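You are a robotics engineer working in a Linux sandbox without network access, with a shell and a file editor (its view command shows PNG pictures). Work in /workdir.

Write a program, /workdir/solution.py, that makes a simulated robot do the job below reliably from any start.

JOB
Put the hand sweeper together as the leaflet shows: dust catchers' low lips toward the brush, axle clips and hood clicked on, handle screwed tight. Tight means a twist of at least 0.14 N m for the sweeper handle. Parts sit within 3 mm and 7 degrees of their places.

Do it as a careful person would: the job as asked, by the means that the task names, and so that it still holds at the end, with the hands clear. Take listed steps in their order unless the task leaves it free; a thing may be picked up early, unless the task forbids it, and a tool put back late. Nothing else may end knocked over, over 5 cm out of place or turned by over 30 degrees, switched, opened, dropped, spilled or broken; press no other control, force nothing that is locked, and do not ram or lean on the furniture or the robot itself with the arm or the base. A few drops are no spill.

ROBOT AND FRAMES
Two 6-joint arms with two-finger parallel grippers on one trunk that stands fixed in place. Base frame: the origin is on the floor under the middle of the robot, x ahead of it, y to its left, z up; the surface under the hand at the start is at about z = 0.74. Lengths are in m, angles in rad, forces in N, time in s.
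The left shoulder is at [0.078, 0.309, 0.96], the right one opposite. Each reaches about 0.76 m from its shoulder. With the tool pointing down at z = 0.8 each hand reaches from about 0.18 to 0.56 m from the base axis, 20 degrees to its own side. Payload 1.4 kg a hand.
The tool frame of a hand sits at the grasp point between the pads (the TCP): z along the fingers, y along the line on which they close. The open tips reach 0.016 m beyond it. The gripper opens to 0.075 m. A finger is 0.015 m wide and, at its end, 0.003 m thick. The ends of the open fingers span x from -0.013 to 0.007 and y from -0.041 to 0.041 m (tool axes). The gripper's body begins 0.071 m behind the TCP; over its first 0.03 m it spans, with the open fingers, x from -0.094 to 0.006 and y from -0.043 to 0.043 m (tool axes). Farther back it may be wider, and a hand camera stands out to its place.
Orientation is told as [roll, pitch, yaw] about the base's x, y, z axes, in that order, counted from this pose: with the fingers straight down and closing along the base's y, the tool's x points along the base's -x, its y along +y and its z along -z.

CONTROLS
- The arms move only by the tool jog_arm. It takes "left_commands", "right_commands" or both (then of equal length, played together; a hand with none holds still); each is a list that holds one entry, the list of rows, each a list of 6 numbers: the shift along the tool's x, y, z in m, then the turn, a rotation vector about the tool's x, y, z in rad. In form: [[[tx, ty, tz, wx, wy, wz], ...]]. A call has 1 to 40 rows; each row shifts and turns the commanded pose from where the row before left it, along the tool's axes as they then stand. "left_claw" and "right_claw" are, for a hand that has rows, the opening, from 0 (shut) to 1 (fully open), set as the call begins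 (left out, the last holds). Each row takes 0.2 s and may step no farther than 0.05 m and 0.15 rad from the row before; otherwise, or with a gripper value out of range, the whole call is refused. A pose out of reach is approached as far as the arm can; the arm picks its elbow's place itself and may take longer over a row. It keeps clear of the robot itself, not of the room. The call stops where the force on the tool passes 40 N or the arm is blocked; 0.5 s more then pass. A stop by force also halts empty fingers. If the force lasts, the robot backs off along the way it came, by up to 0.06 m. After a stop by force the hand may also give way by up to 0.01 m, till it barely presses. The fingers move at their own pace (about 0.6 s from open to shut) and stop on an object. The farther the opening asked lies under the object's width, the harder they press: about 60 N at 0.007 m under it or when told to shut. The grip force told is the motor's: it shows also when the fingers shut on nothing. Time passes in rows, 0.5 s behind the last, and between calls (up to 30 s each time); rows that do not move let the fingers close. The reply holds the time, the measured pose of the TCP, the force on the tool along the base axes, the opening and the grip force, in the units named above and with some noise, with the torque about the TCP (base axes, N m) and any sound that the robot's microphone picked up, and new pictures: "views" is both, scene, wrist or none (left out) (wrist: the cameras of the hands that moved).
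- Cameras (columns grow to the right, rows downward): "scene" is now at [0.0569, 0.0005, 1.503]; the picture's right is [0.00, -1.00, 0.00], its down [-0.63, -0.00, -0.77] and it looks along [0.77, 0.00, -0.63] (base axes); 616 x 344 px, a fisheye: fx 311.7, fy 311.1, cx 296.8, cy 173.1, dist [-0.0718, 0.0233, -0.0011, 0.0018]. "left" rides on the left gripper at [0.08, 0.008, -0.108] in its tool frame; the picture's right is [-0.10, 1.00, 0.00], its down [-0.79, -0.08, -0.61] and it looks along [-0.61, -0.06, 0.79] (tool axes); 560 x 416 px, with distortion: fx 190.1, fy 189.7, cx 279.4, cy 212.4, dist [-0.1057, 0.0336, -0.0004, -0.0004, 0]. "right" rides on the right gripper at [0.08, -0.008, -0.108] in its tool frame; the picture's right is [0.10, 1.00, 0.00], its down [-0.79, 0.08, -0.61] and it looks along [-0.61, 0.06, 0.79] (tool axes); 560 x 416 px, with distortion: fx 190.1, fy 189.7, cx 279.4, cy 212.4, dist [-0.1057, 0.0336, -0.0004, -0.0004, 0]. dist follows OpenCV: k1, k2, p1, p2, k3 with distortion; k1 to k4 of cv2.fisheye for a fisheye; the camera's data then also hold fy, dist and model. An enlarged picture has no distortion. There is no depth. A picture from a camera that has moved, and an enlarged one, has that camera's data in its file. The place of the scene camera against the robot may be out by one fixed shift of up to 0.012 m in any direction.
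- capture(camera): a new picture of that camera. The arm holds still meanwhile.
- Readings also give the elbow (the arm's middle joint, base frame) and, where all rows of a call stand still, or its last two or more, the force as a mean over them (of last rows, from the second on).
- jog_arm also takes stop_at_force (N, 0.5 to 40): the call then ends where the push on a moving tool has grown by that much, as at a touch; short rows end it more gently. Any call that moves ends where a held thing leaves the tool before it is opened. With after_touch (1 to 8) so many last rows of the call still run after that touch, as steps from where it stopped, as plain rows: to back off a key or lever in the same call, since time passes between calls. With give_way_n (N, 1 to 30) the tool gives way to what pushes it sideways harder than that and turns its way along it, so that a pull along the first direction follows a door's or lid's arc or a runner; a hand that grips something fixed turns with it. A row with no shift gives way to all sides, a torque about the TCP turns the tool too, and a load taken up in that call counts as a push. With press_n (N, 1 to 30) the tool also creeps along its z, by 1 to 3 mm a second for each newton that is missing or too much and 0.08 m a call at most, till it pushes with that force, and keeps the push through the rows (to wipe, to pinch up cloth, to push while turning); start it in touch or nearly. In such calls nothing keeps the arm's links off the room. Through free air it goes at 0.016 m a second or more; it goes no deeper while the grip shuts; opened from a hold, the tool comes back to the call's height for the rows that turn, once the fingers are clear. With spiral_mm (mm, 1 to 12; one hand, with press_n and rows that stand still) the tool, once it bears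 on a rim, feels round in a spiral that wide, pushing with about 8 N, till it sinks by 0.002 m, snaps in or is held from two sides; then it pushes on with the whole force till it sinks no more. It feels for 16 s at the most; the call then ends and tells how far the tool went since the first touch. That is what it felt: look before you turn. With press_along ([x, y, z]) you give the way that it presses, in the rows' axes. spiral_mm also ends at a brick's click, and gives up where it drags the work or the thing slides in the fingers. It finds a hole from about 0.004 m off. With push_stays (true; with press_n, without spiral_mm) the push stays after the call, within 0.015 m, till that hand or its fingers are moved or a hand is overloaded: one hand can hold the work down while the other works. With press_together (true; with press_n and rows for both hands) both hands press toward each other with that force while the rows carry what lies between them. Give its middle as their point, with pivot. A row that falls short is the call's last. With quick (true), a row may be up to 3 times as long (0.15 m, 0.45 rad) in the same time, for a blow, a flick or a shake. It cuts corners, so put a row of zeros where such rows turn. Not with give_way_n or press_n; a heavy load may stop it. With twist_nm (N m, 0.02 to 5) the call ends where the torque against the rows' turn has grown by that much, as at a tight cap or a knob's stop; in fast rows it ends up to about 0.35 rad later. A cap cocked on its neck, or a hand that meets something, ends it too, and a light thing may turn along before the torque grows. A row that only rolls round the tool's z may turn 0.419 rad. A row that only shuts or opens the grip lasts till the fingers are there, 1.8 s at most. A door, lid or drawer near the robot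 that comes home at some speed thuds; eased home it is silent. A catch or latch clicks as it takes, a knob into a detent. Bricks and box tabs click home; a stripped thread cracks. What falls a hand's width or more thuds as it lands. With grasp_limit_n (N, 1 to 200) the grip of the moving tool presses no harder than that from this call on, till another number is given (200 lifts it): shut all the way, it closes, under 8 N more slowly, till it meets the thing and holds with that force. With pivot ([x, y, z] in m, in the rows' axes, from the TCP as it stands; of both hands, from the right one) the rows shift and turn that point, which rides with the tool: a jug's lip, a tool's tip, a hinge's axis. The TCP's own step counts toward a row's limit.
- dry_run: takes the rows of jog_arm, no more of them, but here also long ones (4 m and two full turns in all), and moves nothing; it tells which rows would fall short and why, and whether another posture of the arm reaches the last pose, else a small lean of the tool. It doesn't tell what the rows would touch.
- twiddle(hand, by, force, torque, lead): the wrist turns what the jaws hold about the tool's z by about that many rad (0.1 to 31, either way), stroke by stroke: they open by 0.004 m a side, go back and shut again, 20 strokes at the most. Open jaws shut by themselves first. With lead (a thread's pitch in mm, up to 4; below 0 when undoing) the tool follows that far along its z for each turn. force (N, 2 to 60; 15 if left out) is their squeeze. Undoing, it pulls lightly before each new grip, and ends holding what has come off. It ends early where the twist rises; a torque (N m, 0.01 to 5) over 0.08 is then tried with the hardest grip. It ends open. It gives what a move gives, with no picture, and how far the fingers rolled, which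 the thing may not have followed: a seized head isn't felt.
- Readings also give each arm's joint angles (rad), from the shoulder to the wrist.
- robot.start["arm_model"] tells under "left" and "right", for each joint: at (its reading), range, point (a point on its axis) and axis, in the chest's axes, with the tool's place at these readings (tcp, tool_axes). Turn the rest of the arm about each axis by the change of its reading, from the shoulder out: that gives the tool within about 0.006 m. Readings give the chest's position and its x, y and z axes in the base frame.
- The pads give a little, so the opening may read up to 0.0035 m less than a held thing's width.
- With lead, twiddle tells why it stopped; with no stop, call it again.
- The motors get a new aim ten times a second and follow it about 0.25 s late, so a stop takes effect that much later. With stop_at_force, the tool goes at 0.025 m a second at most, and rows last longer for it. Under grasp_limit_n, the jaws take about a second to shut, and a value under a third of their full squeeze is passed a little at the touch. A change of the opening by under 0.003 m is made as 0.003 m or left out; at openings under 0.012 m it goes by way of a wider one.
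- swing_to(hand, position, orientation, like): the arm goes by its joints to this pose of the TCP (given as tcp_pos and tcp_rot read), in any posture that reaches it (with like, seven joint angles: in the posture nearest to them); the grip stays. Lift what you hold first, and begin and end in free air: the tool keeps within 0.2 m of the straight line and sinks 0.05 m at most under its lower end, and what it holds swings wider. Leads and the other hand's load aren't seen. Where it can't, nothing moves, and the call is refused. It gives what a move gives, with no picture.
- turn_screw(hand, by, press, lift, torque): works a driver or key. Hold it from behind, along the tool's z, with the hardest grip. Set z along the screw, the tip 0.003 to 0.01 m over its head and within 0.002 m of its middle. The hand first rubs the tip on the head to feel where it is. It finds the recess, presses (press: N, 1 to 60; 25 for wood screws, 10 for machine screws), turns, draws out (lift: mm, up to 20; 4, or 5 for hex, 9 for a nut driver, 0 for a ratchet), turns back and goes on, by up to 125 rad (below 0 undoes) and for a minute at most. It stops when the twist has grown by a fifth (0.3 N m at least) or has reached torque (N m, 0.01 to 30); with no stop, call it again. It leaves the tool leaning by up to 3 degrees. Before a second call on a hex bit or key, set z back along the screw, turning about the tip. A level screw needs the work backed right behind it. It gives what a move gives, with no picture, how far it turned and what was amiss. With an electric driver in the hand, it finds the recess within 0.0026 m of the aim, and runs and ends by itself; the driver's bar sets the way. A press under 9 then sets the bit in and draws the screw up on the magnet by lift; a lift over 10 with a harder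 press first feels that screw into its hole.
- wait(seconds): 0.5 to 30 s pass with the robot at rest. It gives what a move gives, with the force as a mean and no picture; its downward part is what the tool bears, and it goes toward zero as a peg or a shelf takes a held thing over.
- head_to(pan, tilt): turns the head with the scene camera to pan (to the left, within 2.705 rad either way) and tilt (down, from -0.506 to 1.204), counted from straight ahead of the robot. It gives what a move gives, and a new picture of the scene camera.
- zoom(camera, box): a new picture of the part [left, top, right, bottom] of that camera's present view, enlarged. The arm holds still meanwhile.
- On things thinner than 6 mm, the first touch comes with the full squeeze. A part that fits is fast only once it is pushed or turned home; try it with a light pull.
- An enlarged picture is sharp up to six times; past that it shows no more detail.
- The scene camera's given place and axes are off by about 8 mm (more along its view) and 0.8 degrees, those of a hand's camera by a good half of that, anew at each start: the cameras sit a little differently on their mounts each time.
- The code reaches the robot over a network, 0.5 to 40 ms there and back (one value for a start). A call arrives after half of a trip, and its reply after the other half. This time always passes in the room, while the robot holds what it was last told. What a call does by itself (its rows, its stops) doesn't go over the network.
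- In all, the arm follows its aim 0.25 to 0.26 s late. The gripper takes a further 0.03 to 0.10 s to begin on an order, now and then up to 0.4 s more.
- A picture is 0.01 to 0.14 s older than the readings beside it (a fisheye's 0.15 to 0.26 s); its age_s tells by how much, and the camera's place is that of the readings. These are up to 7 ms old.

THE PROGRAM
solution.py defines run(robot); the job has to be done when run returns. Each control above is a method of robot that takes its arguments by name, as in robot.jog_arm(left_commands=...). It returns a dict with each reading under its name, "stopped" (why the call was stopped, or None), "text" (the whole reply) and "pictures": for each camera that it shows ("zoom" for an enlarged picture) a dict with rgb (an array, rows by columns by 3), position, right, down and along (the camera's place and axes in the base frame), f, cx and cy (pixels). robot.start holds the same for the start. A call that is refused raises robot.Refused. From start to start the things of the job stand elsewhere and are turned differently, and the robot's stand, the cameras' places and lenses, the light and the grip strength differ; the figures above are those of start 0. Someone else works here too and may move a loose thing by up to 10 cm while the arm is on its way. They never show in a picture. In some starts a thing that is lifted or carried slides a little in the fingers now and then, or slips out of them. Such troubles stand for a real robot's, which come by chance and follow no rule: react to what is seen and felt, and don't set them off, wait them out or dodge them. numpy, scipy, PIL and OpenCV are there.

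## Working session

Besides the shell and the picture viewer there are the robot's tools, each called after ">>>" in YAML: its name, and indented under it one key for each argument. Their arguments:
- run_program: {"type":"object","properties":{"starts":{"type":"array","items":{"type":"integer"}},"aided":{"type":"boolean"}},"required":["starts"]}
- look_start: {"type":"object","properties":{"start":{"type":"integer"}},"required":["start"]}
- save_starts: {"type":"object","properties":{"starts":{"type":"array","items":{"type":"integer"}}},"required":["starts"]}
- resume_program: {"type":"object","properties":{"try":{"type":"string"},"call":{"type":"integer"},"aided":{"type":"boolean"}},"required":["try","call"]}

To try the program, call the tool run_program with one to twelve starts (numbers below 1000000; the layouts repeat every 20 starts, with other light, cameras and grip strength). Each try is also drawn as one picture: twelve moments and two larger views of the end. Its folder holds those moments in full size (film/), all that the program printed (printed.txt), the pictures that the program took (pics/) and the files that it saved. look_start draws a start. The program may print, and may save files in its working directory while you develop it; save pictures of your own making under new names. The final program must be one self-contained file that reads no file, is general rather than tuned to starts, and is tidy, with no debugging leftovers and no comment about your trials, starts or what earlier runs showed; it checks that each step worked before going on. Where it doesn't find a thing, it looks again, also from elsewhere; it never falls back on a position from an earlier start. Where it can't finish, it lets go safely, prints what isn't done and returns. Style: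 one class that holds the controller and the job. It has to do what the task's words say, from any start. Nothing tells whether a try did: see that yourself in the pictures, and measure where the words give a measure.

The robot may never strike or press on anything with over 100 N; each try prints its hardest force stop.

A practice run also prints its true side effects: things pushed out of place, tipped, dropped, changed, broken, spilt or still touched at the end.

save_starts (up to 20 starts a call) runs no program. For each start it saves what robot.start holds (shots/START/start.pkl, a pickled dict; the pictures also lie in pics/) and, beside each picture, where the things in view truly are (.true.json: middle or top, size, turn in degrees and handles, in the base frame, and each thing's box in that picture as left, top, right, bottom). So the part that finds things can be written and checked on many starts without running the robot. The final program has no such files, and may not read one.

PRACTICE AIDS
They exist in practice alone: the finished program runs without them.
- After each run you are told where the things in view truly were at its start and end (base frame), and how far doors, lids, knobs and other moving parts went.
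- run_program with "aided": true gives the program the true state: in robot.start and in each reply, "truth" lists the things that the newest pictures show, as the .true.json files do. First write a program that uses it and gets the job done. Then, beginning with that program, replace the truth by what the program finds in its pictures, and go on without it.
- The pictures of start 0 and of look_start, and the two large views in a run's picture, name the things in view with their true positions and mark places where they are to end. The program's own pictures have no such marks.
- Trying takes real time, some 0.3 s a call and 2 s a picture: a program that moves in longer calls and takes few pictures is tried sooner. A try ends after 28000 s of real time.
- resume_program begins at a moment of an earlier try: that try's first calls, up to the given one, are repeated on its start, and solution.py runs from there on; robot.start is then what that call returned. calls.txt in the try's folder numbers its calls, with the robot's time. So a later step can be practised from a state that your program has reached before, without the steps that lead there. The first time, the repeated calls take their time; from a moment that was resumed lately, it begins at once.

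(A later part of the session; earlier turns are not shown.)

```bash
cd /workdir && cat src/c_vision.py
```

```text
# ---------------------------------------------------------------- pictures

def view_of(picture):
    """A picture with its lens and the camera's pose as the robot reports it."""
    axes = np.array([picture['right'], picture['down'], picture['along']], float).T
    told = pose(np.array(picture['position']) * 1000, Rotation.from_matrix(axes).as_matrix())
    rgb = np.asarray(picture['rgb'], np.float32)
    return SimpleNamespace(
        rgb=rgb, size=np.array(rgb.shape[1::-1]), told=told, pose=told,
        focal=np.array([picture['f'], picture.get('fy', picture['f'])]),
        centre=np.array([picture['cx'], picture['cy']]),
        model=picture.get('model'), dist=picture.get('dist'), hidden_by=[])


def to_pixels(view, local):
    """Pixels of points given in the camera's axes."""
    flat = local[..., :2] / np.maximum(local[..., 2:], 1e-3)
    r2, k = (flat ** 2).sum(-1, keepdims=True), view.dist
    if view.model == 'fisheye':
        r = np.sqrt(r2) + 1e-9
        t = np.arctan(r)
        flat = flat * t / r * (1 + k[0] * t ** 2 + k[1] * t ** 4 + k[2] * t ** 6 + k[3] * t ** 8)
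    elif view.model:
        mixed = 2 * flat[..., :1] * flat[..., 1:] * [k[2], k[3]] + (r2 + 2 * flat ** 2) * [k[3], k[2]]
        flat = flat * (1 + k[0] * r2 + k[1] * r2 ** 2 + k[4] * r2 ** 3) + mixed
    return flat * view.focal + view.centre


def pixels_of(view, points):
    return to_pixels(view, carry(inverse(view.pose), points))


def inside(view, pixels, margin=3):
    return ((pixels >= margin) & (pixels <= view.size - 1 - margin)).all(-1)


def colours_at(image, pixels):
    flat = pixels.reshape(-1, 2).astype(np.float32)
    count = len(flat)
    flat = np.resize(flat, (count // 1024 + 1, 1024, 2))
    found = cv2.remap(image, flat, None, cv2.INTER_LINEAR, borderMode=cv2.BORDER_REPLICATE)
    return found.reshape(-1, image.shape[2])[:count].reshape(pixels.shape[:-1] + (image.shape[2],))


def colour_changes(paint, normal):
    """Two changes of colour to expect between pairs of surfaces, as shares of their brightness.

    The first holds in even light. The second tells vivid paints from others by hue, whatever the light.
    """
    plain = PAINTS[paint]
    shaded = plain * (0.58 + 0.42 * normal[..., 2:])
    even = by_hue = shaded[1] - shaded[0]
    for own, sign in ((0, -1), (1, 1)):
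        other, vivid = unit(plain[1 - own]), np.isin(paint[own], VIVID)[:, None]
        hue = plain[own] - (plain[own] * other).sum(1, keepdims=True) * other
        by_hue = np.where(vivid, sign * 1.5 * hue, by_hue)
        even = np.where(vivid & (paint[0] == paint[1])[:, None], 0.6 * even, even)
    return np.stack([even, by_hue], 1) / (np.linalg.norm(shaded.sum(0), axis=1) / 2 + 40)[:, None, None]


def edge_samples(view, bodies, others, spacing=5.0, most=1500):
    """Points on the visible edges of bodies, with the change of colour expected across each."""
    eye, found = view.pose[:3, 3], []
    for number, (form, place) in enumerate(bodies):
        a, b = carry(place, form.edges[:, 0]), carry(place, form.edges[:, 1])
        front = np.einsum('ekc,ec->ek', form.edges[:, 2:] @ place[:3, :3].T, eye - a) > 0
        wanted = np.where(form.smooth, front[:, 0] != front[:, 1], front.any(1))
        counts = np.linalg.norm(np.cross(unit(a - eye), unit(b - eye)), axis=1) * view.focal[0] / spacing
        counts = (counts + np.arange(len(a)) * 0.618 % 1).astype(int) * wanted
        edge = np.repeat(np.arange(len(a)), counts)
        share = (np.arange(len(edge)) - (np.cumsum(counts) - counts)[edge] + 0.5) / counts[edge]
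        found.append(np.c_[a[edge] + share[:, None] * (b - a)[edge], unit(b - a)[edge],
                           np.full(len(edge), number), edge, share])
    found = np.concatenate(found)
    local = carry(inverse(view.pose), found[:, :3])
    found = found[(local[:, 2] > 0.4 * np.linalg.norm(local, axis=1)) & inside(view, to_pixels(view, local))]
    if len(found) > 3 * most:
        found = found[np.linspace(0, len(found) - 1, 3 * most).astype(int)]
    points, along = found[:, :3], found[:, 3:6]
    distance, sight = np.linalg.norm(points - eye, axis=1), unit(points - eye)
    aside = unit(np.cross(sight, along)) / view.focal[0]
    count = len(points)
    depth, normal, paint, _ = cast(list(bodies) + list(others), eye,
                                   unit(np.concatenate([sight + k * aside for k in (-0.1, 0.1, -1.5, 1.5)])))
    depth, paint, normal = depth.reshape(4, count), paint.reshape(4, count), normal.reshape(4, count, 3)
    change, beyond = colour_changes(paint[:2], normal[:2]), colour_changes(paint[2:], normal[2:])
    contrast = np.linalg.norm(change, axis=2).max(1)
    wide = (beyond * unit(change)).sum(2).max(1) > 0.6 * contrast
    good = ((np.abs(depth[:2].min(0) - distance) < 0.5 + distance / view.focal[0]) & (contrast > 0.12)
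            & wide & (paint != UNKNOWN).all(0))
    pixels = pixels_of(view, points[good])
    tangent = unit(pixels_of(view, points[good] + 0.01 * along[good]) - pixels)
    across = tangent[:, ::-1] * [1, -1]
    across *= np.sign((across * (pixels_of(view, points[good] + aside[good]) - pixels)).sum(1))[:, None]
    return SimpleNamespace(points=points[good], pixels=pixels, across=across, change=unit(change[good]),
                           weight=np.minimum(contrast[good] / 0.4, 1), source=found[good, 6:])


def edge_candidates(view, samples, reach, blur=0.8):
    """Offsets and strengths of the picture's edges along each sample's normal."""
    steps = np.arange(-reach - 1, reach + 1.01, 0.5)
    along = samples.across[:, ::-1] * [1, -1]
    line = samples.pixels[:, None] + steps[:, None] * samples.across[:, None]
    image = cv2.GaussianBlur(view.rgb, (0, 0), blur)
    colours = sum(colours_at(image, line + k * along[:, None]) for k in (-1.5, 0, 1.5)) / 3
    slope = np.einsum('nsc,nkc->nsk', colours[:, 2:] - colours[:, :-2], samples.change).max(2)
    left, mid, right = slope[:, :-2], slope[:, 1:-1], slope[:, 2:]
    relative = mid / (np.linalg.norm(colours[:, 2:-2], axis=2) + 40) * blur
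    strength = np.where((mid > left) & (mid >= right) & (relative > 0.015),
                        relative / (np.abs(relative) + 0.06), 0)
    offset = steps[2:-2] + 0.25 * np.clip((left - right) / np.minimum(left - 2 * mid + right, -1e-6), -1, 1)
    best = np.argsort(-strength, axis=1)[:, :6]
    return np.take_along_axis(offset, best, 1), np.take_along_axis(strength, best, 1)


def pixel_motion(view, points, pivot):
    """How the pixels of points move with a small shift and turn along the axes of pivot."""
    base, columns = pixels_of(view, points), []
    for k in range(6):
        nudge = pivot @ screw(np.eye(6)[k] * 0.01) @ inverse(pivot)
        columns.append((pixels_of(view, carry(nudge, points)) - base) / 0.01)
    return np.stack(columns, -1)


def moved(bodies, motion):
    return [(form, motion @ place) for form, place in bodies]


def rough_fit(view, bodies, others, pivot, spread, guesses=3):
    """Rigid motions of bodies, within spread, that lay their edges roughly on the picture's."""
    samples = edge_samples(view, bodies, others, 6.0)
    if len(samples.points) < 15:
        return [np.eye(4)]
    some = np.linspace(0, len(samples.points) - 1, min(len(samples.points), 350)).astype(int)
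    motion = pixel_motion(view, samples.points[some], pivot) * spread
    flat = motion.reshape(-1, 6)
    sizes, ways = np.linalg.eigh(flat.T @ flat / len(some))
    sizes = np.sqrt(np.maximum(sizes, 1e-6))
    change = unit(samples.change[some].sum(1))
    wanted = (samples.across[some, :, None] * change[:, None]).reshape(-1, 6).astype(np.float32)
    chance = np.random.default_rng(0)
    found, width = np.zeros((1, 6)), np.ones(6)
    for blur, count, keep in ((5, 4000, 30), (3.5, 2000, 20), (2.2, 1500, 12), (1.4, 1200, 12)):
        image = cv2.GaussianBlur(view.rgb, (0, 0), blur)
        scale = blur / 8 / (np.linalg.norm(image, axis=2, keepdims=True) + 40)
        slopes = np.dstack([cv2.Sobel(image, -1, 1, 0), cv2.Sobel(image, -1, 0, 1)]) * scale
        trials = np.r_[found, found[np.arange(count) % len(found)]
                       + (chance.normal(size=(count, 6)) * width) @ ways.T]
        at = np.rint(samples.pixels[some] + (trials @ flat.T).reshape(len(trials), -1, 2)).astype(int)
        at = np.clip(at, 0, view.size - 1)
        slope = np.einsum('knc,nc->kn', slopes[at[..., 1], at[..., 0]], wanted)
        score = (slope / (np.abs(slope) + 0.04)) @ samples.weight[some] / samples.weight[some].sum()
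        order, found = np.argsort(0.002 * (trials ** 2).sum(1) - score), []
        for trial in trials[order[:400]]:
            if len(found) < keep and all(norm((trial - other) @ ways * sizes) > blur for other in found):
                found.append(trial)
        found, width = np.array(found), np.minimum(0.7, 0.5 * blur / sizes)
    return [pivot @ screw(trial * spread) @ inverse(pivot) for trial in found[:guesses]]


def match(candidates, expected, width):
    """The likeliest edge for each sample, as its offset and a weight."""
    offset, strength = candidates
    worth = strength / (1 + ((offset - expected[:, None]) / width) ** 2) ** 2
    best = worth.argmax(1)[:, None]
    return np.take_along_axis(offset, best, 1)[:, 0], np.take_along_axis(worth, best, 1)[:, 0]


def fine_fit(views, bodies, others, pivot, spread, motion=np.eye(4), reaches=(6, 3), spacing=4.0):
    """The rigid motion of bodies that lays their edges on those of the pictures.

    spread is how far they may be from where they are given, along and about the axes of pivot.
    The result tells the motion, the share of the edges that were found, and the covariance that is left.
    """
    result = SimpleNamespace(motion=motion, share=0.0, count=0, doubt=np.diag(np.square(spread)))
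    prior = np.diag(1 / np.square(spread))
    for reach in reaches:
        rows, weights, offsets, strengths = [], [], [], []
        for view in views:
            samples = edge_samples(view, moved(bodies, motion), others + view.hidden_by, spacing)
            if len(samples.points):
                rows.append(np.einsum('nck,nc->nk', pixel_motion(view, samples.points, motion @ pivot),
                                      samples.across))
                offset, strength = edge_candidates(view, samples, reach)
                offsets.append(offset)
                strengths.append(strength)
                weights.append(samples.weight)
        if sum(map(len, rows)) < 8:
            return result
        rows, weights = np.concatenate(rows), np.concatenate(weights)
        candidates = np.concatenate(offsets), np.concatenate(strengths)
        so_far, step = screw_of(inverse(pivot) @ motion @ pivot), np.zeros(6)
        for width in np.geomspace(reach, 0.9, 9):
            offset, worth = match(candidates, rows @ step, width)
            weighted = rows.T * worth * weights / (1 + width)
            step = np.linalg.solve(weighted @ rows + prior, weighted @ offset - prior @ so_far)
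        motion = motion @ pivot @ screw(step) @ inverse(pivot)
        near = (np.abs(candidates[0] - (rows @ step)[:, None]) < 1.2) & (candidates[1] > 0.3)
        result = SimpleNamespace(motion=motion, share=near.any(1) @ weights / weights.sum(), count=len(rows),
                                 doubt=np.linalg.inv(weighted @ rows + prior))
    return result


def wide_fit(view, bodies, others, pivot, spread):
    """The best fit from several rough guesses."""
    guesses = [np.eye(4)] + rough_fit(view, bodies, others + view.hidden_by, pivot, spread)
    best = max((fine_fit([view], bodies, others, pivot, spread, guess, (6,), 7.0) for guess in guesses),
               key=lambda fit: fit.share)
    return fine_fit([view], bodies, others, pivot, spread, best.motion, (5, 3))


def rays_of(view, pixels):
    """Directions, over the board, in which a camera sees these pixels."""
    flat = (pixels - view.centre) / view.focal
    for _ in range(12 if view.model else 0):
        flat = flat + (pixels - to_pixels(view, np.c_[flat, np.ones(len(flat))])) / view.focal
    return unit(np.c_[flat, np.ones(len(flat))]) @ view.pose[:3, :3].T


def tint(rgb):
    """Colour coordinates in which shade counts for little."""
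    red, green, blue = np.moveaxis(np.log(np.asarray(rgb, float) + 8), -1, 0)
    return np.stack([1.5 * (red - green), blue - green, 0.3 * green], -1)


def paint_map(view, bodies, step):
    """For every step-th pixel: the paint seen there, and the place, paint and body that are expected."""
    grid = np.stack(np.meshgrid(*[np.arange(0, size, step) for size in view.size]), -1)
    rays = rays_of(view, grid.reshape(-1, 2))
    depth, normal, paint, owner = cast(bodies + view.hidden_by, view.pose[:3, 3], rays)
    colours = cv2.GaussianBlur(view.rgb, (0, 0), 0.8)[::step, ::step].reshape(-1, 3)
    wood = (paint == WOOD) & (normal[:, 2] > 0.9)
    if wood.sum() > 200:
        colours = colours * PAINTS[WOOD] / np.median(colours[wood], axis=0)
    apart = np.linalg.norm(tint(colours)[:, None] - tint([rgb for _, rgb in PALETTE]), axis=2)
    size = grid.shape[:2]
    return SimpleNamespace(seen=np.array([paint for paint, _ in PALETTE])[apart.argmin(1)].reshape(size),
                           places=(view.pose[:3, 3] + depth[:, None] * rays).reshape(size + (3,)),
                           expected=paint.reshape(size), hidden=(owner >= len(bodies)).reshape(size))


def silhouette(view, form, place, step):
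    """A body's outline, filled, at every step-th pixel, and where its upper left corner lies."""
    hulls = [cv2.convexHull((pixels_of(view, carry(place, corners)) / step).astype(np.float32))[:, 0]
             for corners in form.hulls]
    corner = np.floor(np.concatenate(hulls).min(0)) - 1
    image = np.zeros(np.clip(np.concatenate(hulls).max(0) - corner + 3, 1, 600).astype(int)[::-1], np.uint8)
    for hull in hulls:
        cv2.fillConvexPoly(image, np.rint((hull - corner) * 16).astype(np.int32), 1, shift=4)
    return image.astype(np.float32), corner


def sightings(view, kind, bodies, step=3):
    """Poses, the likeliest first, in which a part of this kind would explain paint that bodies don't."""
    paints = paint_map(view, bodies, step)
    explained = cv2.dilate(np.isin(paints.expected, kind.paints).astype(np.uint8), np.ones((3, 3))) > 0
    open_ = ~explained & ~paints.hidden
    mask = np.isin(paints.seen, kind.paints) & open_ & (np.abs(paints.places[..., :2]) < SEARCHED).all(2)
    mask = cv2.morphologyEx(mask.astype(np.uint8), cv2.MORPH_OPEN, np.ones((2, 2)))
    votes = np.where(mask > 0, 1, np.where(open_, -0.7, 0)).astype(np.float32)
    count, blobs = cv2.connectedComponents(cv2.dilate(mask, np.ones((5, 5))))
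    sizes = np.bincount(blobs[mask > 0], minlength=count)
    eye, found = view.pose[:3, 3], []
    for blob in np.argsort(-sizes)[:4]:
        if sizes[blob] < 12:
            break
        chosen = (blobs == blob) & (mask > 0)
        rows, columns = np.nonzero(chosen)
        middle = np.median(paints.places[chosen], axis=0)
        floor = max(middle[2], 0)
        for lie in kind.lies + kind.leaning:
            for yaw in range(0, kind.period, 6):
                place = shifted(turned(lie, Z * yaw), [*middle[:2], floor])
                image, corner = silhouette(view, kind.form, place, step)
                high, wide = image.shape
                if image.sum() < 4:
                    continue
                window = np.pad(votes, ((high, high), (wide, wide)))[rows.min():rows.max() + 2 * high,
                                                                     columns.min():columns.max() + 2 * wide]
                _, score, _, at = cv2.minMaxLoc(cv2.matchTemplate(window, image, cv2.TM_CCORR))
                slide = (np.array(at) + [columns.min() - wide, rows.min() - high] - corner) * step
                ray = rays_of(view, pixels_of(view, place[None, :3, 3]) + slide)[0]
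                place[:3, 3] = eye + ray * (place[2, 3] - eye[2]) / min(ray[2], -0.05)
                found.append((score / math.sqrt(image.sum()), score / image.sum(), place))
    return [place for _, cover, place in sorted(found, key=lambda item: -item[0]) if cover > 0.25]


def rested(view, form, place, bodies):
    """A pose slid along the line of sight till the body lies on the others."""
    up = view.pose[:3, 3] - place[:3, 3]
    up /= up[2]
    place = shifted(place, up * (TABLE_TOP - carry(place, form.dots)[:, 2].min()))
    for _ in range(45):
        if clearance(bodies, carry(place, form.dots), np.zeros(len(form.dots)), 1) > -2.5:
            break
        place = shifted(place, 2 * up)
    return place


def weighed(fit, place, bonus=0.0):
    fit.pose, fit.worth = fit.motion @ place, (fit.share + bonus) * min(fit.count, 400) ** 0.2
    return fit


def fit_part(view, kind, place, bodies, shift, tilt):
    """A part's pose in a picture, from a guess that may be out by shift mm and, about its own axes, tilt degrees."""
    spread = np.r_[np.broadcast_to(shift, 3), np.broadcast_to(tilt, 3)].astype(float)
    if kind.spin is not None:
        spread[3 + kind.spin] = 0.01
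    return weighed(wide_fit(view, [(kind.form, place)], bodies, place, spread), place)


def laid_flat(view, kind, place):
    """The pose, on the same line of sight, in which a part would lie flat on the board or the table."""
    place = upright(kind, place)
    lie = max(kind.lies, key=lambda lie: lie[2, :3] @ place[2, :3])
    (a, b), (c, d) = place[:2, :3] @ lie[:2, :3].T
    middle, eye = carry(place, kind.form.middle), view.pose[:3, 3]
    lie = turned(lie, Z * math.degrees(math.atan2(c - b, a + d)))
    height = carry(lie, kind.form.middle)[2] + TABLE_TOP * (np.abs(middle[:2]) > BOARD_HALF).any()
    return shifted(lie, eye + (middle - eye) * (height - eye[2]) / (middle[2] - eye[2]) - carry(lie, kind.form.middle))


def fit_loose(view, kind, place, bodies, spread):
    """The best fit of a loose part: lying flat, which is likelier, or leaning on something."""
    fits, tried = [fit_part(view, kind, place, bodies, spread, (*kind.lean, spread))], []
    for flat in (laid_flat(view, kind, guess) for guess in (fits[0].pose, place)):
        if all(norm(gap(flat, other)) > 2 for other in tried):
            tried.append(flat)
            fit = wide_fit(view, [(kind.form, flat)], bodies, pose(flat[:3, 3]), [spread, spread, .4, .7, .7, spread])
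            dots = carry(fit.motion @ flat, kind.form.dots)
            fits.append(weighed(fit, flat, 0.07 if clearance(bodies, dots, np.zeros(len(dots)), 1) > -2 else -0.1))
    return max(fits, key=lambda fit: fit.worth)


def spot(view, kind, bodies):
    """The best fit of a part of this kind that is in the picture and not among bodies, or None."""
    tried, fits = [], []
    for place in sightings(view, kind, bodies)[:60]:
        if len(tried) < 6 and all(norm(gap(place, b)[:3]) > 12 or norm(gap(place, b)[3:]) > 14 for b in tried):
            tried.append(place)
            fits.append(fit_loose(view, kind, rested(view, kind.form, place, bodies), bodies, 3.5))
    for fit in sorted(fits, key=lambda fit: -fit.worth)[:2]:
        fits.append(fit_loose(view, kind, fit.pose, bodies, 3))
    return max(fits, key=lambda fit: fit.worth, default=None)
```

```bash
cd /workdir && sed -n 1,380p src/d_job.py
```

```text
# ---------------------------------------------------------------- the job

WRIST_BOX = (160, 80, 400, 260)
FINGER_BOX = (160, 150, 400, 328)
MEETING = (410, 0, 865)
REST = {'left': (230, 480, 990), 'right': (260, -295, 985)}
TIGHT = 0.14
THREAD_PUSH = 2.5
THREAD_SQUEEZE = 22
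MOST_SETBACKS = 8
SURROUNDINGS = shape([box((205, 400), (-900, 900), (-40, 400), UNKNOWN),
                      box((-400, 400), (-900, -530), (-40, 900), UNKNOWN)])


class Setback(Exception):
    """A step didn't come out as it should."""


def holds(arm, hold):
    """Whether the fingers are as far apart as on a part in this hold."""
    return max(hold.width - 4.5, 0.3 * hold.width) < arm.opening < hold.width + 1.5


class SweeperJob:
    """Puts the sweeper together, steering each hand by what its own camera sees."""

    def __init__(self, robot):
        self.robot = robot
        self.board = pose((470, 120, 749))
        self.doubt = np.diag(np.r_[10, 10, 4, 0.3, 0.3, 1, np.tile(np.radians([0.8, 1, 1.5, 2, 2, 2]), 2)] ** 2)
        self.left, self.right = self.arms = [
            SimpleNamespace(side=side, slots=slice(first, first + 6), offsets=np.zeros(6), lead=np.zeros(6),
                            lags=np.array([-FRICTION, FRICTION]), joints=np.zeros(6), load=None, push=0,
                            parked=False, unsure=False)
            for side, first in (('left', 6), ('right', 12))]
        self.read(robot.start)
        for arm in self.arms:
            arm.aim, arm.goal, arm.seen_at = arm.told, arm.joints, arm.joints
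            arm.lens = view_of(robot.start['pictures'][arm.side])
            arm.mount = arm.told_mount = inverse(arm.told) @ arm.lens.told
        self.ground = SimpleNamespace(form=board_shape(), pose=pose())
        self.frame = SimpleNamespace(form=frame_shape(), pose=pose(NEST))
        stands = ([(WHEEL, stand) for stand in WHEEL_STANDS] + [(COMB, stand) for stand in COMB_STANDS]
                  + [(ROLLER, ROLLER_STAND), (HANDLE, HANDLE_STAND)])
        self.parts = [SimpleNamespace(kind=sort, form=sort.form, pose=stand and pose(stand), goal=None,
                                      stands=bool(stand), failed=collections.Counter())
                      for sort, stand in stands + [(sort, None) for sort in (HOOD, CATCHER, CATCHER, CLIP, CLIP)]]

    # ------------------------------------------------------------ moving

    def read(self, reply):
        self.heard = reply.get('heard') or ''
        for arm in self.arms:
            axes = Rotation.from_euler('xyz', reply[arm.side + '_tcp_rot']).as_matrix() @ DOWN
            arm.opening = reply[arm.side + '_gripper_width'] * 1000
            arm.twist = reply[arm.side + '_wrist_torque'][2]
            arm.force = np.array(reply.get(arm.side + '_mean force', reply[arm.side + '_ft_force']))
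            self.note_pose(arm, pose(np.array(reply[arm.side + '_tcp_pos']) * 1000, axes))

    def note_pose(self, arm, told):
        swing, arm.told, arm.joints = arm.joints[0], told, joints_of(arm.side, told)[0]
        arm.joints[0] = np.clip(swing, arm.joints[0] - BACKLASH, arm.joints[0] + BACKLASH)
        if arm.load:
            arm.load.pose = self.where(arm) @ arm.grip

    def where(self, arm, joints=None):
        """The tool's true pose over the board, for joint angles as the motors tell them."""
        return inverse(self.board) @ tool_of(arm.side, (arm.joints if joints is None else joints) + arm.offsets)

    def joints_for(self, arm, tool):
        return joints_of(arm.side, self.board @ tool)[0] - arm.offsets

    def send(self, arm, aims, opening=None, **options):
        """Lead the commanded pose through the joint angles in aims."""
        rows = []
        for joints in aims:
            whole = gap(arm.aim, tool_of(arm.side, np.clip(joints, JOINT_LOW, JOINT_HIGH)))
            count = int(max(norm(whole[:3]) / 48, norm(whole[3:]) / 8.3)) + 1
            for _ in range(count):
                after = turned(shifted(arm.aim, whole[:3] / count), whole[3:] / count)
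                step, arm.aim = screw_of(inverse(arm.aim) @ after), after
                rows.append([*step[:3] / 1000, *np.radians(step[3:])])
        if opening is not None:
            options[arm.side + '_claw'] = float(np.clip(opening / 75, 0, 1))
        for first in range(0, len(rows), 40):
            reply = self.robot.jog_arm(**{arm.side + '_commands': [rows[first:first + 40]]}, **options)
            self.read(reply)
            if reply['stopped']:
                arm.aim, arm.goal, arm.lead = arm.told, arm.joints, np.zeros(6)
                raise Setback(f"the {arm.side} arm stopped: {reply['stopped']}")

    def bearing(self, arm):
        """What the aim needs on top to bear the load's weight and to push down as wanted."""
        point, weight = (arm.grip[:3, 3], arm.load.kind.weight) if arm.load else (PAD, 0)
        return give(arm.side, arm.goal, point, weight - arm.push) if weight or arm.push else 0

    def drive(self, arm, path, pace=1.0, free=True, **options):
        """Ease along a path of joint angles, leading each joint by its friction, which free moves tell."""
        path, arm.parked = np.array([arm.goal] + list(path)), False
        tools = [tool_of(arm.side, joints) for joints in path]
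        steps = np.array([gap(a, b) for a, b in zip(tools, tools[1:])])
        lengths = np.maximum(np.linalg.norm(steps[:, :3], axis=1) / 42, np.linalg.norm(steps[:, 3:], axis=1) / 7.5)
        marks = np.r_[0, np.cumsum(lengths + 1e-6)]
        count = int(marks[-1] * 1.57 / pace) + 1
        aims = []
        for mark in marks[-1] * (1 - np.cos(np.pi * np.arange(1, count + 1) / count)) / 2:
            joints = np.array([np.interp(mark, marks, column) for column in path.T])
            arm.lead = np.clip(arm.lead + 4 * (joints - arm.goal), *arm.lags)
            arm.goal = joints
            aims.append(joints + arm.lead + self.bearing(arm))
        self.send(arm, aims, **options)
        if free:
            steady = (arm.lags == arm.lead) & ((path[-1] - path[max(len(path) - 3, 0)]) * [[-1], [1]] > 0.015)
            arm.lags = arm.lags + 0.25 * steady * np.clip(arm.goal - arm.joints, -0.008, 0.008)

    def line(self, arm, start, end):
        """Joint angles along the straight way between two tool poses."""
        first, last = self.joints_for(arm, start), self.joints_for(arm, end)
        count = int(max(norm(end[:3, 3] - start[:3, 3]) / 15, np.abs(last - first).max() / 0.1)) + 1
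        path = []
        for share in np.arange(1, count + 1) / count:
            axes = self.where(arm, first + share * (last - first))[:3, :3]
            path.append(self.joints_for(arm, pose(start[:3, 3] + share * (end[:3, 3] - start[:3, 3]), axes)))
        return path

    def move(self, arm, tool, pace=0.2, **options):
        self.drive(arm, self.line(arm, self.where(arm, arm.goal), tool), pace, **options)

    def shift(self, arm, way, pace=0.2):
        self.move(arm, shifted(self.where(arm, arm.goal), way), pace, free=False)

    def square_up(self, arm, within):
        """Coax the joints that move the tool sideways through their friction; the wrist's steps are the finest."""
        wanted, table = self.where(arm, arm.goal), self.sensitivity(arm)[:, arm.slots]
        measure = np.array([np.r_[unit(table[:3, 0]), 0, 0, 0], np.r_[0, 0, 0, 1.3 * Z]])
        for _ in range(5):
            reached = np.where(SIDEWAYS, arm.joints, arm.goal)
            miss, error = measure @ gap(self.where(arm, reached), wanted), arm.goal - reached
            if abs(error[0]) < 0.004:
                if np.abs(miss).max() < within:
                    break
                error = np.r_[0, 0, 0, 0, np.linalg.solve(measure @ table[:, 4:], miss)]
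            way, lag = np.sign(error), np.where(error > 0, arm.lags[1], arm.lags[0])
            lead = way * np.maximum(way * arm.lead + 0.002, way * lag - 0.001)
            arm.lead = np.where(np.abs(error) > 0.0012, lead, np.where(SIDEWAYS, arm.lags.mean(0), arm.lead))
            arm.goal = reached + error
            self.send(arm, [arm.goal + arm.lead + self.bearing(arm)])
        arm.goal = np.where(SIDEWAYS, arm.joints, arm.goal)
        arm.lead = np.where(SIDEWAYS, arm.lags.mean(0), arm.lead)

    def lower(self, arm, tool, pace=0.1):
        """Go steadily to a pose straight below (or above), leaving the sideways joints as they are."""
        path = self.line(arm, self.where(arm, arm.goal), tool)
        self.drive(arm, np.where(SIDEWAYS, arm.goal, path), pace, free=False)

    def approach(self, arm, tool, within, pace=0.3):
        self.move(arm, tool, pace)
        self.square_up(arm, within)

    def set_jaws(self, arm, opening, rows=3, **options):
        self.send(arm, [joints_of(arm.side, arm.aim)[0]] * rows, opening, **options)

    def travel(self, arm, tool, **options):
        """Up, across just above whatever is in the way, and down to a tool pose."""
        start = self.where(arm, arm.goal)
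        opening = max(arm.opening, options.get('opening', 0))
        wanted = min(22, self.room(arm, start, opening, 25) + 25) if norm(gap(start, tool)[:3]) < 30 else 22
        for height in np.arange(min(start[2, 3], tool[2, 3]), 260, 15):
            a, b = (shifted(end, Z * max(height - end[2, 3], 0)) for end in (start, tool))
            across = self.line(arm, a, b)
            if all(self.room(arm, self.where(arm, joints), opening, 25) > wanted
                   for joints in [self.joints_for(arm, a)] + across):
                break
        self.drive(arm, self.line(arm, start, a) + across + self.line(arm, b, tool), **options)

    def park(self, arm):
        if not arm.parked:
            self.travel(arm, inverse(self.board) @ pose(REST[arm.side], DOWN))
            arm.parked = True

    def room(self, arm, tool, opening, far=8, alone=False):
        """How near the hand, with its load, would come to the things on the board."""
        centres, radii = hand_balls(round(opening))
        if arm.load:
            centres = np.r_[centres, carry(arm.grip, arm.load.form.dots)]
            radii = np.r_[radii, np.zeros(len(arm.load.form.dots))]
        other = self.other(arm)
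        bodies = self.bodies(arm.load, other.load) if alone else self.bodies(arm.load) + [self.hand(other)]
        return clearance(bodies, carry(tool, centres), radii, far)

    def other(self, arm):
        return self.right if arm is self.left else self.left

    # ------------------------------------------------------------ seeing

    def bodies(self, *without):
        return [(thing.form, thing.pose) for thing in [self.ground, self.frame] + self.parts
                if thing.pose is not None and all(thing is not other for other in without)]

    def hand(self, arm):
        return hand_shape(round(arm.opening, 1)), self.where(arm)

    def hands(self):
        return [self.hand(arm) for arm in self.arms]

    def picture(self, camera, frame=None):
        if frame is None:
            return view_of(self.robot.capture(camera=camera)['pictures'][camera])
        return view_of(self.robot.zoom(camera=camera, box=[float(edge) for edge in frame])['pictures']['zoom'])

    def find_mount(self, arm):
        """Where the hand's camera really sits, from the look of the fingers."""
        self.set_jaws(arm, 70)
        view = self.picture(arm.side, FINGER_BOX)
        view.pose = arm.mount
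        fit = wide_fit(view, [(hand_shape(round(arm.opening, 1)), pose())], [], arm.mount, [4, 4, 8, .3, .3, .3])
        arm.mount = inverse(fit.motion) @ arm.mount
        return fit

    def survey(self, first=False):
        """Enlarged views of both halves of the board from the head, with the hands out of the way."""
        for arm in self.arms:
            self.park(arm)
        whole = view_of(self.robot.head_to(pan=0.25, tilt=1.0)['pictures']['scene'])
        whole.pose, whole.hidden_by = inverse(self.board) @ whole.told, self.hands()
        fit = wide_fit(whole, self.bodies(), [], pose(), [45, 45, 5, .7, .7, 3] if first else [12, 12, 12, .7, .7, 1])
        if fit.share < 0.5:
            raise Setback('the work board is not in sight')
        whole.pose = inverse(fit.motion) @ whole.pose
        if first:
            seen, eye = whole.told @ inverse(whole.pose), whole.told[:3, 3]
            place = eye + (seen[:3, 3] - eye) * (self.board[2, 3] - eye[2]) / (seen[2, 3] - eye[2])
            self.board = pose((place + seen[:3, 3]) / 2 * [1, 1, 0] + self.board[2, 3] * Z, turn(turn_of(seen) * Z))
        views = []
        for middle in pixels_of(whole, [(0, 230, 0), (0, -210, 0)]):
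            view = self.picture('scene', np.r_[middle - 92, np.minimum(middle + 92, whole.size)])
            axes = whole.pose[:3, :3] @ whole.told[:3, :3].T @ view.told[:3, :3]
            view.pose, view.hidden_by = pose(whole.pose[:3, 3], axes), self.hands()
            fit = wide_fit(view, self.bodies(), [], pose(), [5, 5, 8, .7, .7, .7])
            view.pose = inverse(fit.motion) @ view.pose
            views.append(view)
        return views

    def spot_missing(self, views):
        for part in self.parts:
            if part.pose is None:
                fits = [fit for view in views for fit in [spot(view, part.kind, self.bodies())] if fit]
                fit = max(fits, key=lambda fit: fit.worth, default=None)
                if fit and fit.share > 0.5 and fit.count > 25:
                    part.pose = fit.pose

    def sensitivity(self, arm):
        """How the tool's true pose changes with the board's pose and the joints' offsets."""
        tool, table = self.where(arm), np.zeros((6, 18))
        table[:, :6] = np.transpose([gap(tool, screw(nudge) @ tool) for nudge in np.eye(6) * 1e-3]) * 1e3
        table[:, arm.slots] = np.transpose([gap(tool, self.where(arm, arm.joints + nudge))
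                                            for nudge in np.eye(6) * 1e-5]) * 1e5
        return table

    def framing(self, arm, part):
        """The part of a hand camera's picture that holds the fingertips, their surroundings and a part."""
        local = carry(inverse(self.where(arm) @ arm.mount) @ part.pose, part.form.dots)
        pixels = to_pixels(arm.lens, local[local[:, 2] > 0.4 * np.linalg.norm(local, axis=1)])
        pixels = np.r_[pixels - 25, pixels + 25, np.reshape(WRIST_BOX, (2, 2))].clip(0, arm.lens.size)
        return np.r_[pixels.min(0), pixels.max(0)]

    def look(self, arm, part=None):
        """A picture from a hand's camera. The board in it tells where the hand truly is (a Kalman step)."""
        view = self.picture(arm.side, part and self.framing(arm, part))
        self.note_pose(arm, view.told @ inverse(arm.told_mount))
        drift = np.zeros(18)
        drift[:3] = 0.4
        drift[arm.slots] = np.minimum(0.002 + 0.01 * np.abs(arm.joints - arm.seen_at).max(), 0.007)
        self.doubt, arm.seen_at = self.doubt + np.diag(drift ** 2), arm.joints
        table, tool = self.sensitivity(arm), self.where(arm)
        expected = table @ self.doubt @ table.T
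        view.pose, view.hidden_by = tool @ arm.mount, self.hands()
        marks = [self.ground, self.frame] + [part for part in self.parts if part.kind is HOOD and part.goal is not None]
        for widen in (1.2, 3):
            fit = wide_fit(view, [(mark.form, mark.pose) for mark in marks], self.bodies(*marks), pose(tool[:3, 3]),
                           widen * np.sqrt(np.diag(expected)))
            if fit.share > 0.6:
                break
        view.sure = fit.share > 0.5 and fit.count > 40
        if view.sure:
            noise = fit.doubt + np.diag([0.1, 0.1, 0.1, 0.05, 0.05, 0.05]) ** 2
            gain, so_far = self.doubt @ table.T @ np.linalg.inv(expected + noise), np.zeros(18)
            for _ in range(3):
                step = gain @ (gap(self.where(arm), inverse(fit.motion) @ tool) + table @ so_far) - so_far
                self.board, so_far = self.board @ inverse(screw(step[:6])), so_far + step
                for each in self.arms:
                    each.offsets = each.offsets + step[each.slots]
            self.doubt = self.doubt - gain @ table @ self.doubt
            for each in self.arms:
                self.note_pose(each, each.told)
            view.pose, view.hidden_by = self.where(arm) @ arm.mount, self.hands()
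        return view

    def refit(self, view, part, shift, tilt):
        """Measure a part's pose anew. Tells whether it was seen."""
        shift, tilt = ((1.2, 1, 0.2), 0.2) if part.stands else (shift, tilt)
        fit = fit_part(view, part.kind, part.pose, self.bodies(part), shift, tilt)
        seen = fit.share > 0.52 and fit.count > 20
        if seen:
            part.pose = fit.pose
        return seen

    def find_again(self, view, part):
        """Measure a loose part whose pose is only roughly known, or find where it has gone to."""
        if part.stands and self.refit(view, part, 0, 0):
            return
        sort, bodies, part.stands = part.kind, self.bodies(part), False
        fits = [fit_loose(view, sort, part.pose, bodies, 4)]
        if fits[0].share < 0.75 or fits[0].count < 30:
            fits += filter(None, [spot(view, sort, bodies)])
        best = max(fits, key=lambda fit: fit.worth)
        twins = sorted([best.pose, best.pose @ HALF_TURN], key=lambda twin: norm(gap(part.pose, twin)[3:]))
        twins = twins if sort is CATCHER else twins[:1]
        best = max((fit_loose(view, sort, twin, bodies, 2) for twin in twins), key=lambda fit: fit.worth)
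        if best.share < 0.55 or best.count < 25:
            part.pose = None
            raise Setback(f'the {sort.name} is not where it was')
        part.pose = best.pose

    def refit_frame(self, view):
        """The frame has a little play in its nest, and takes the fitted parts along."""
        fit = fine_fit([view], [(self.frame.form, self.frame.pose)], self.bodies(self.frame), self.frame.pose,
                       [0.7, 0.7, 0.4, 0.05, 0.05, 0.25], reaches=(4, 2))
        if fit.share > 0.5:
            for thing in [self.frame] + [part for part in self.parts if part.goal is not None]:
                thing.pose = fit.motion @ thing.pose

    def refit_load(self, view, arm, slack=1.0):
        """Measure how the hand holds its load. Tells whether it was seen."""
        part, pad = arm.load, shifted(self.where(arm), self.where(arm)[:3, :3] @ PAD)
        fit = wide_fit(view, [(part.form, part.pose)], self.bodies(part), pad,
                       slack * np.array([1.5, 0.6, 1.5, 1, 3, 1]))
        seen = fit.share > 0.42 and fit.count > 15
        if seen:
            part.pose = upright(part.kind, fit.motion @ part.pose, part.pose[:3, 2])
            arm.grip = inverse(self.where(arm)) @ part.pose
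        return seen

    # ------------------------------------------------------------ planning

    def strain(self, arm, tool):
        """How near a tool pose lies to the end of the arm's range: 0 well within, over 5 beyond it."""
        joints, stretch = joints_of(arm.side, self.board @ tool)
        spare = np.minimum(joints - arm.offsets - JOINT_LOW, JOINT_HIGH - joints + arm.offsets)
        spare[2] = 1 if stretch > 200 else 0
        return max((stretch - 470) / 6, (0.25 - spare.min()) * 28, 0)

    def ways(self, part, place, pairs):
        """Those (arm, hold) pairs with which a part can be taken from or put at a pose, each with its cost."""
        found, bodies = [], self.bodies(part) + [(SURROUNDINGS, pose())]
        for arm, hold in pairs:
            tool, lenient = place @ hold.tool, 1.5 * (arm.load is part)
            strain = max(self.strain(arm, shifted(tool, up * Z)) for up in (0, 30))
            if strain < 5 + lenient and (place[:3, :3] @ hold.way)[2] < -0.4:
                centres, radii = hand_balls(round(hold.width + JAW_PLAY))
                room = clearance(bodies, carry(tool, centres[~TIPS]), radii[~TIPS], 8)
                tips = clearance(bodies, carry(tool, centres[TIPS]) + 3 * Z, radii[TIPS], 8)
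                if room > 1.5 - lenient and tips > 1.8 - lenient:
                    cost = hold.cost + strain + max(6 - room, 0) + 2 * max(3.5 - tips, 0) + part.failed[id(hold)]
                    found.append(SimpleNamespace(arm=arm, hold=hold, place=place, cost=cost))
        return found

    def meeting(self, part, giver, taker):
        """The cost and the pose in the air at which a part can go from one hand to the other, or None."""
        centres, radii = hand_balls(round(taker.hold.width + JAW_PLAY))
        hand = hand_shape(round(giver.hold.width + JAW_PLAY)), giver.hold.tool
        if clearance([hand], carry(taker.hold.tool, centres), radii) < 9:
            return None
        left, right = (way.hold.tool[:3, 2] for way in sorted((giver, taker), key=lambda way: way.arm.side))
        across, up = unit(right - left), -unit(right + left)
        axes, choices = np.array([np.cross(across, up), across, up]), []
        for pitch, yaw, roll in itertools.product((-40, -20, 0), (-25, 0, 25), (-15, 0, 15)):
            place = inverse(self.board) @ pose(MEETING, turn(yaw * Z) @ turn(pitch * Y) @ turn(roll * X) @ axes)
            strain = sum(self.strain(way.arm, shifted(place @ way.hold.tool, -back * place[:3, :3] @ way.hold.way))
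                         for way in (giver, taker) for back in (0, 50))
```

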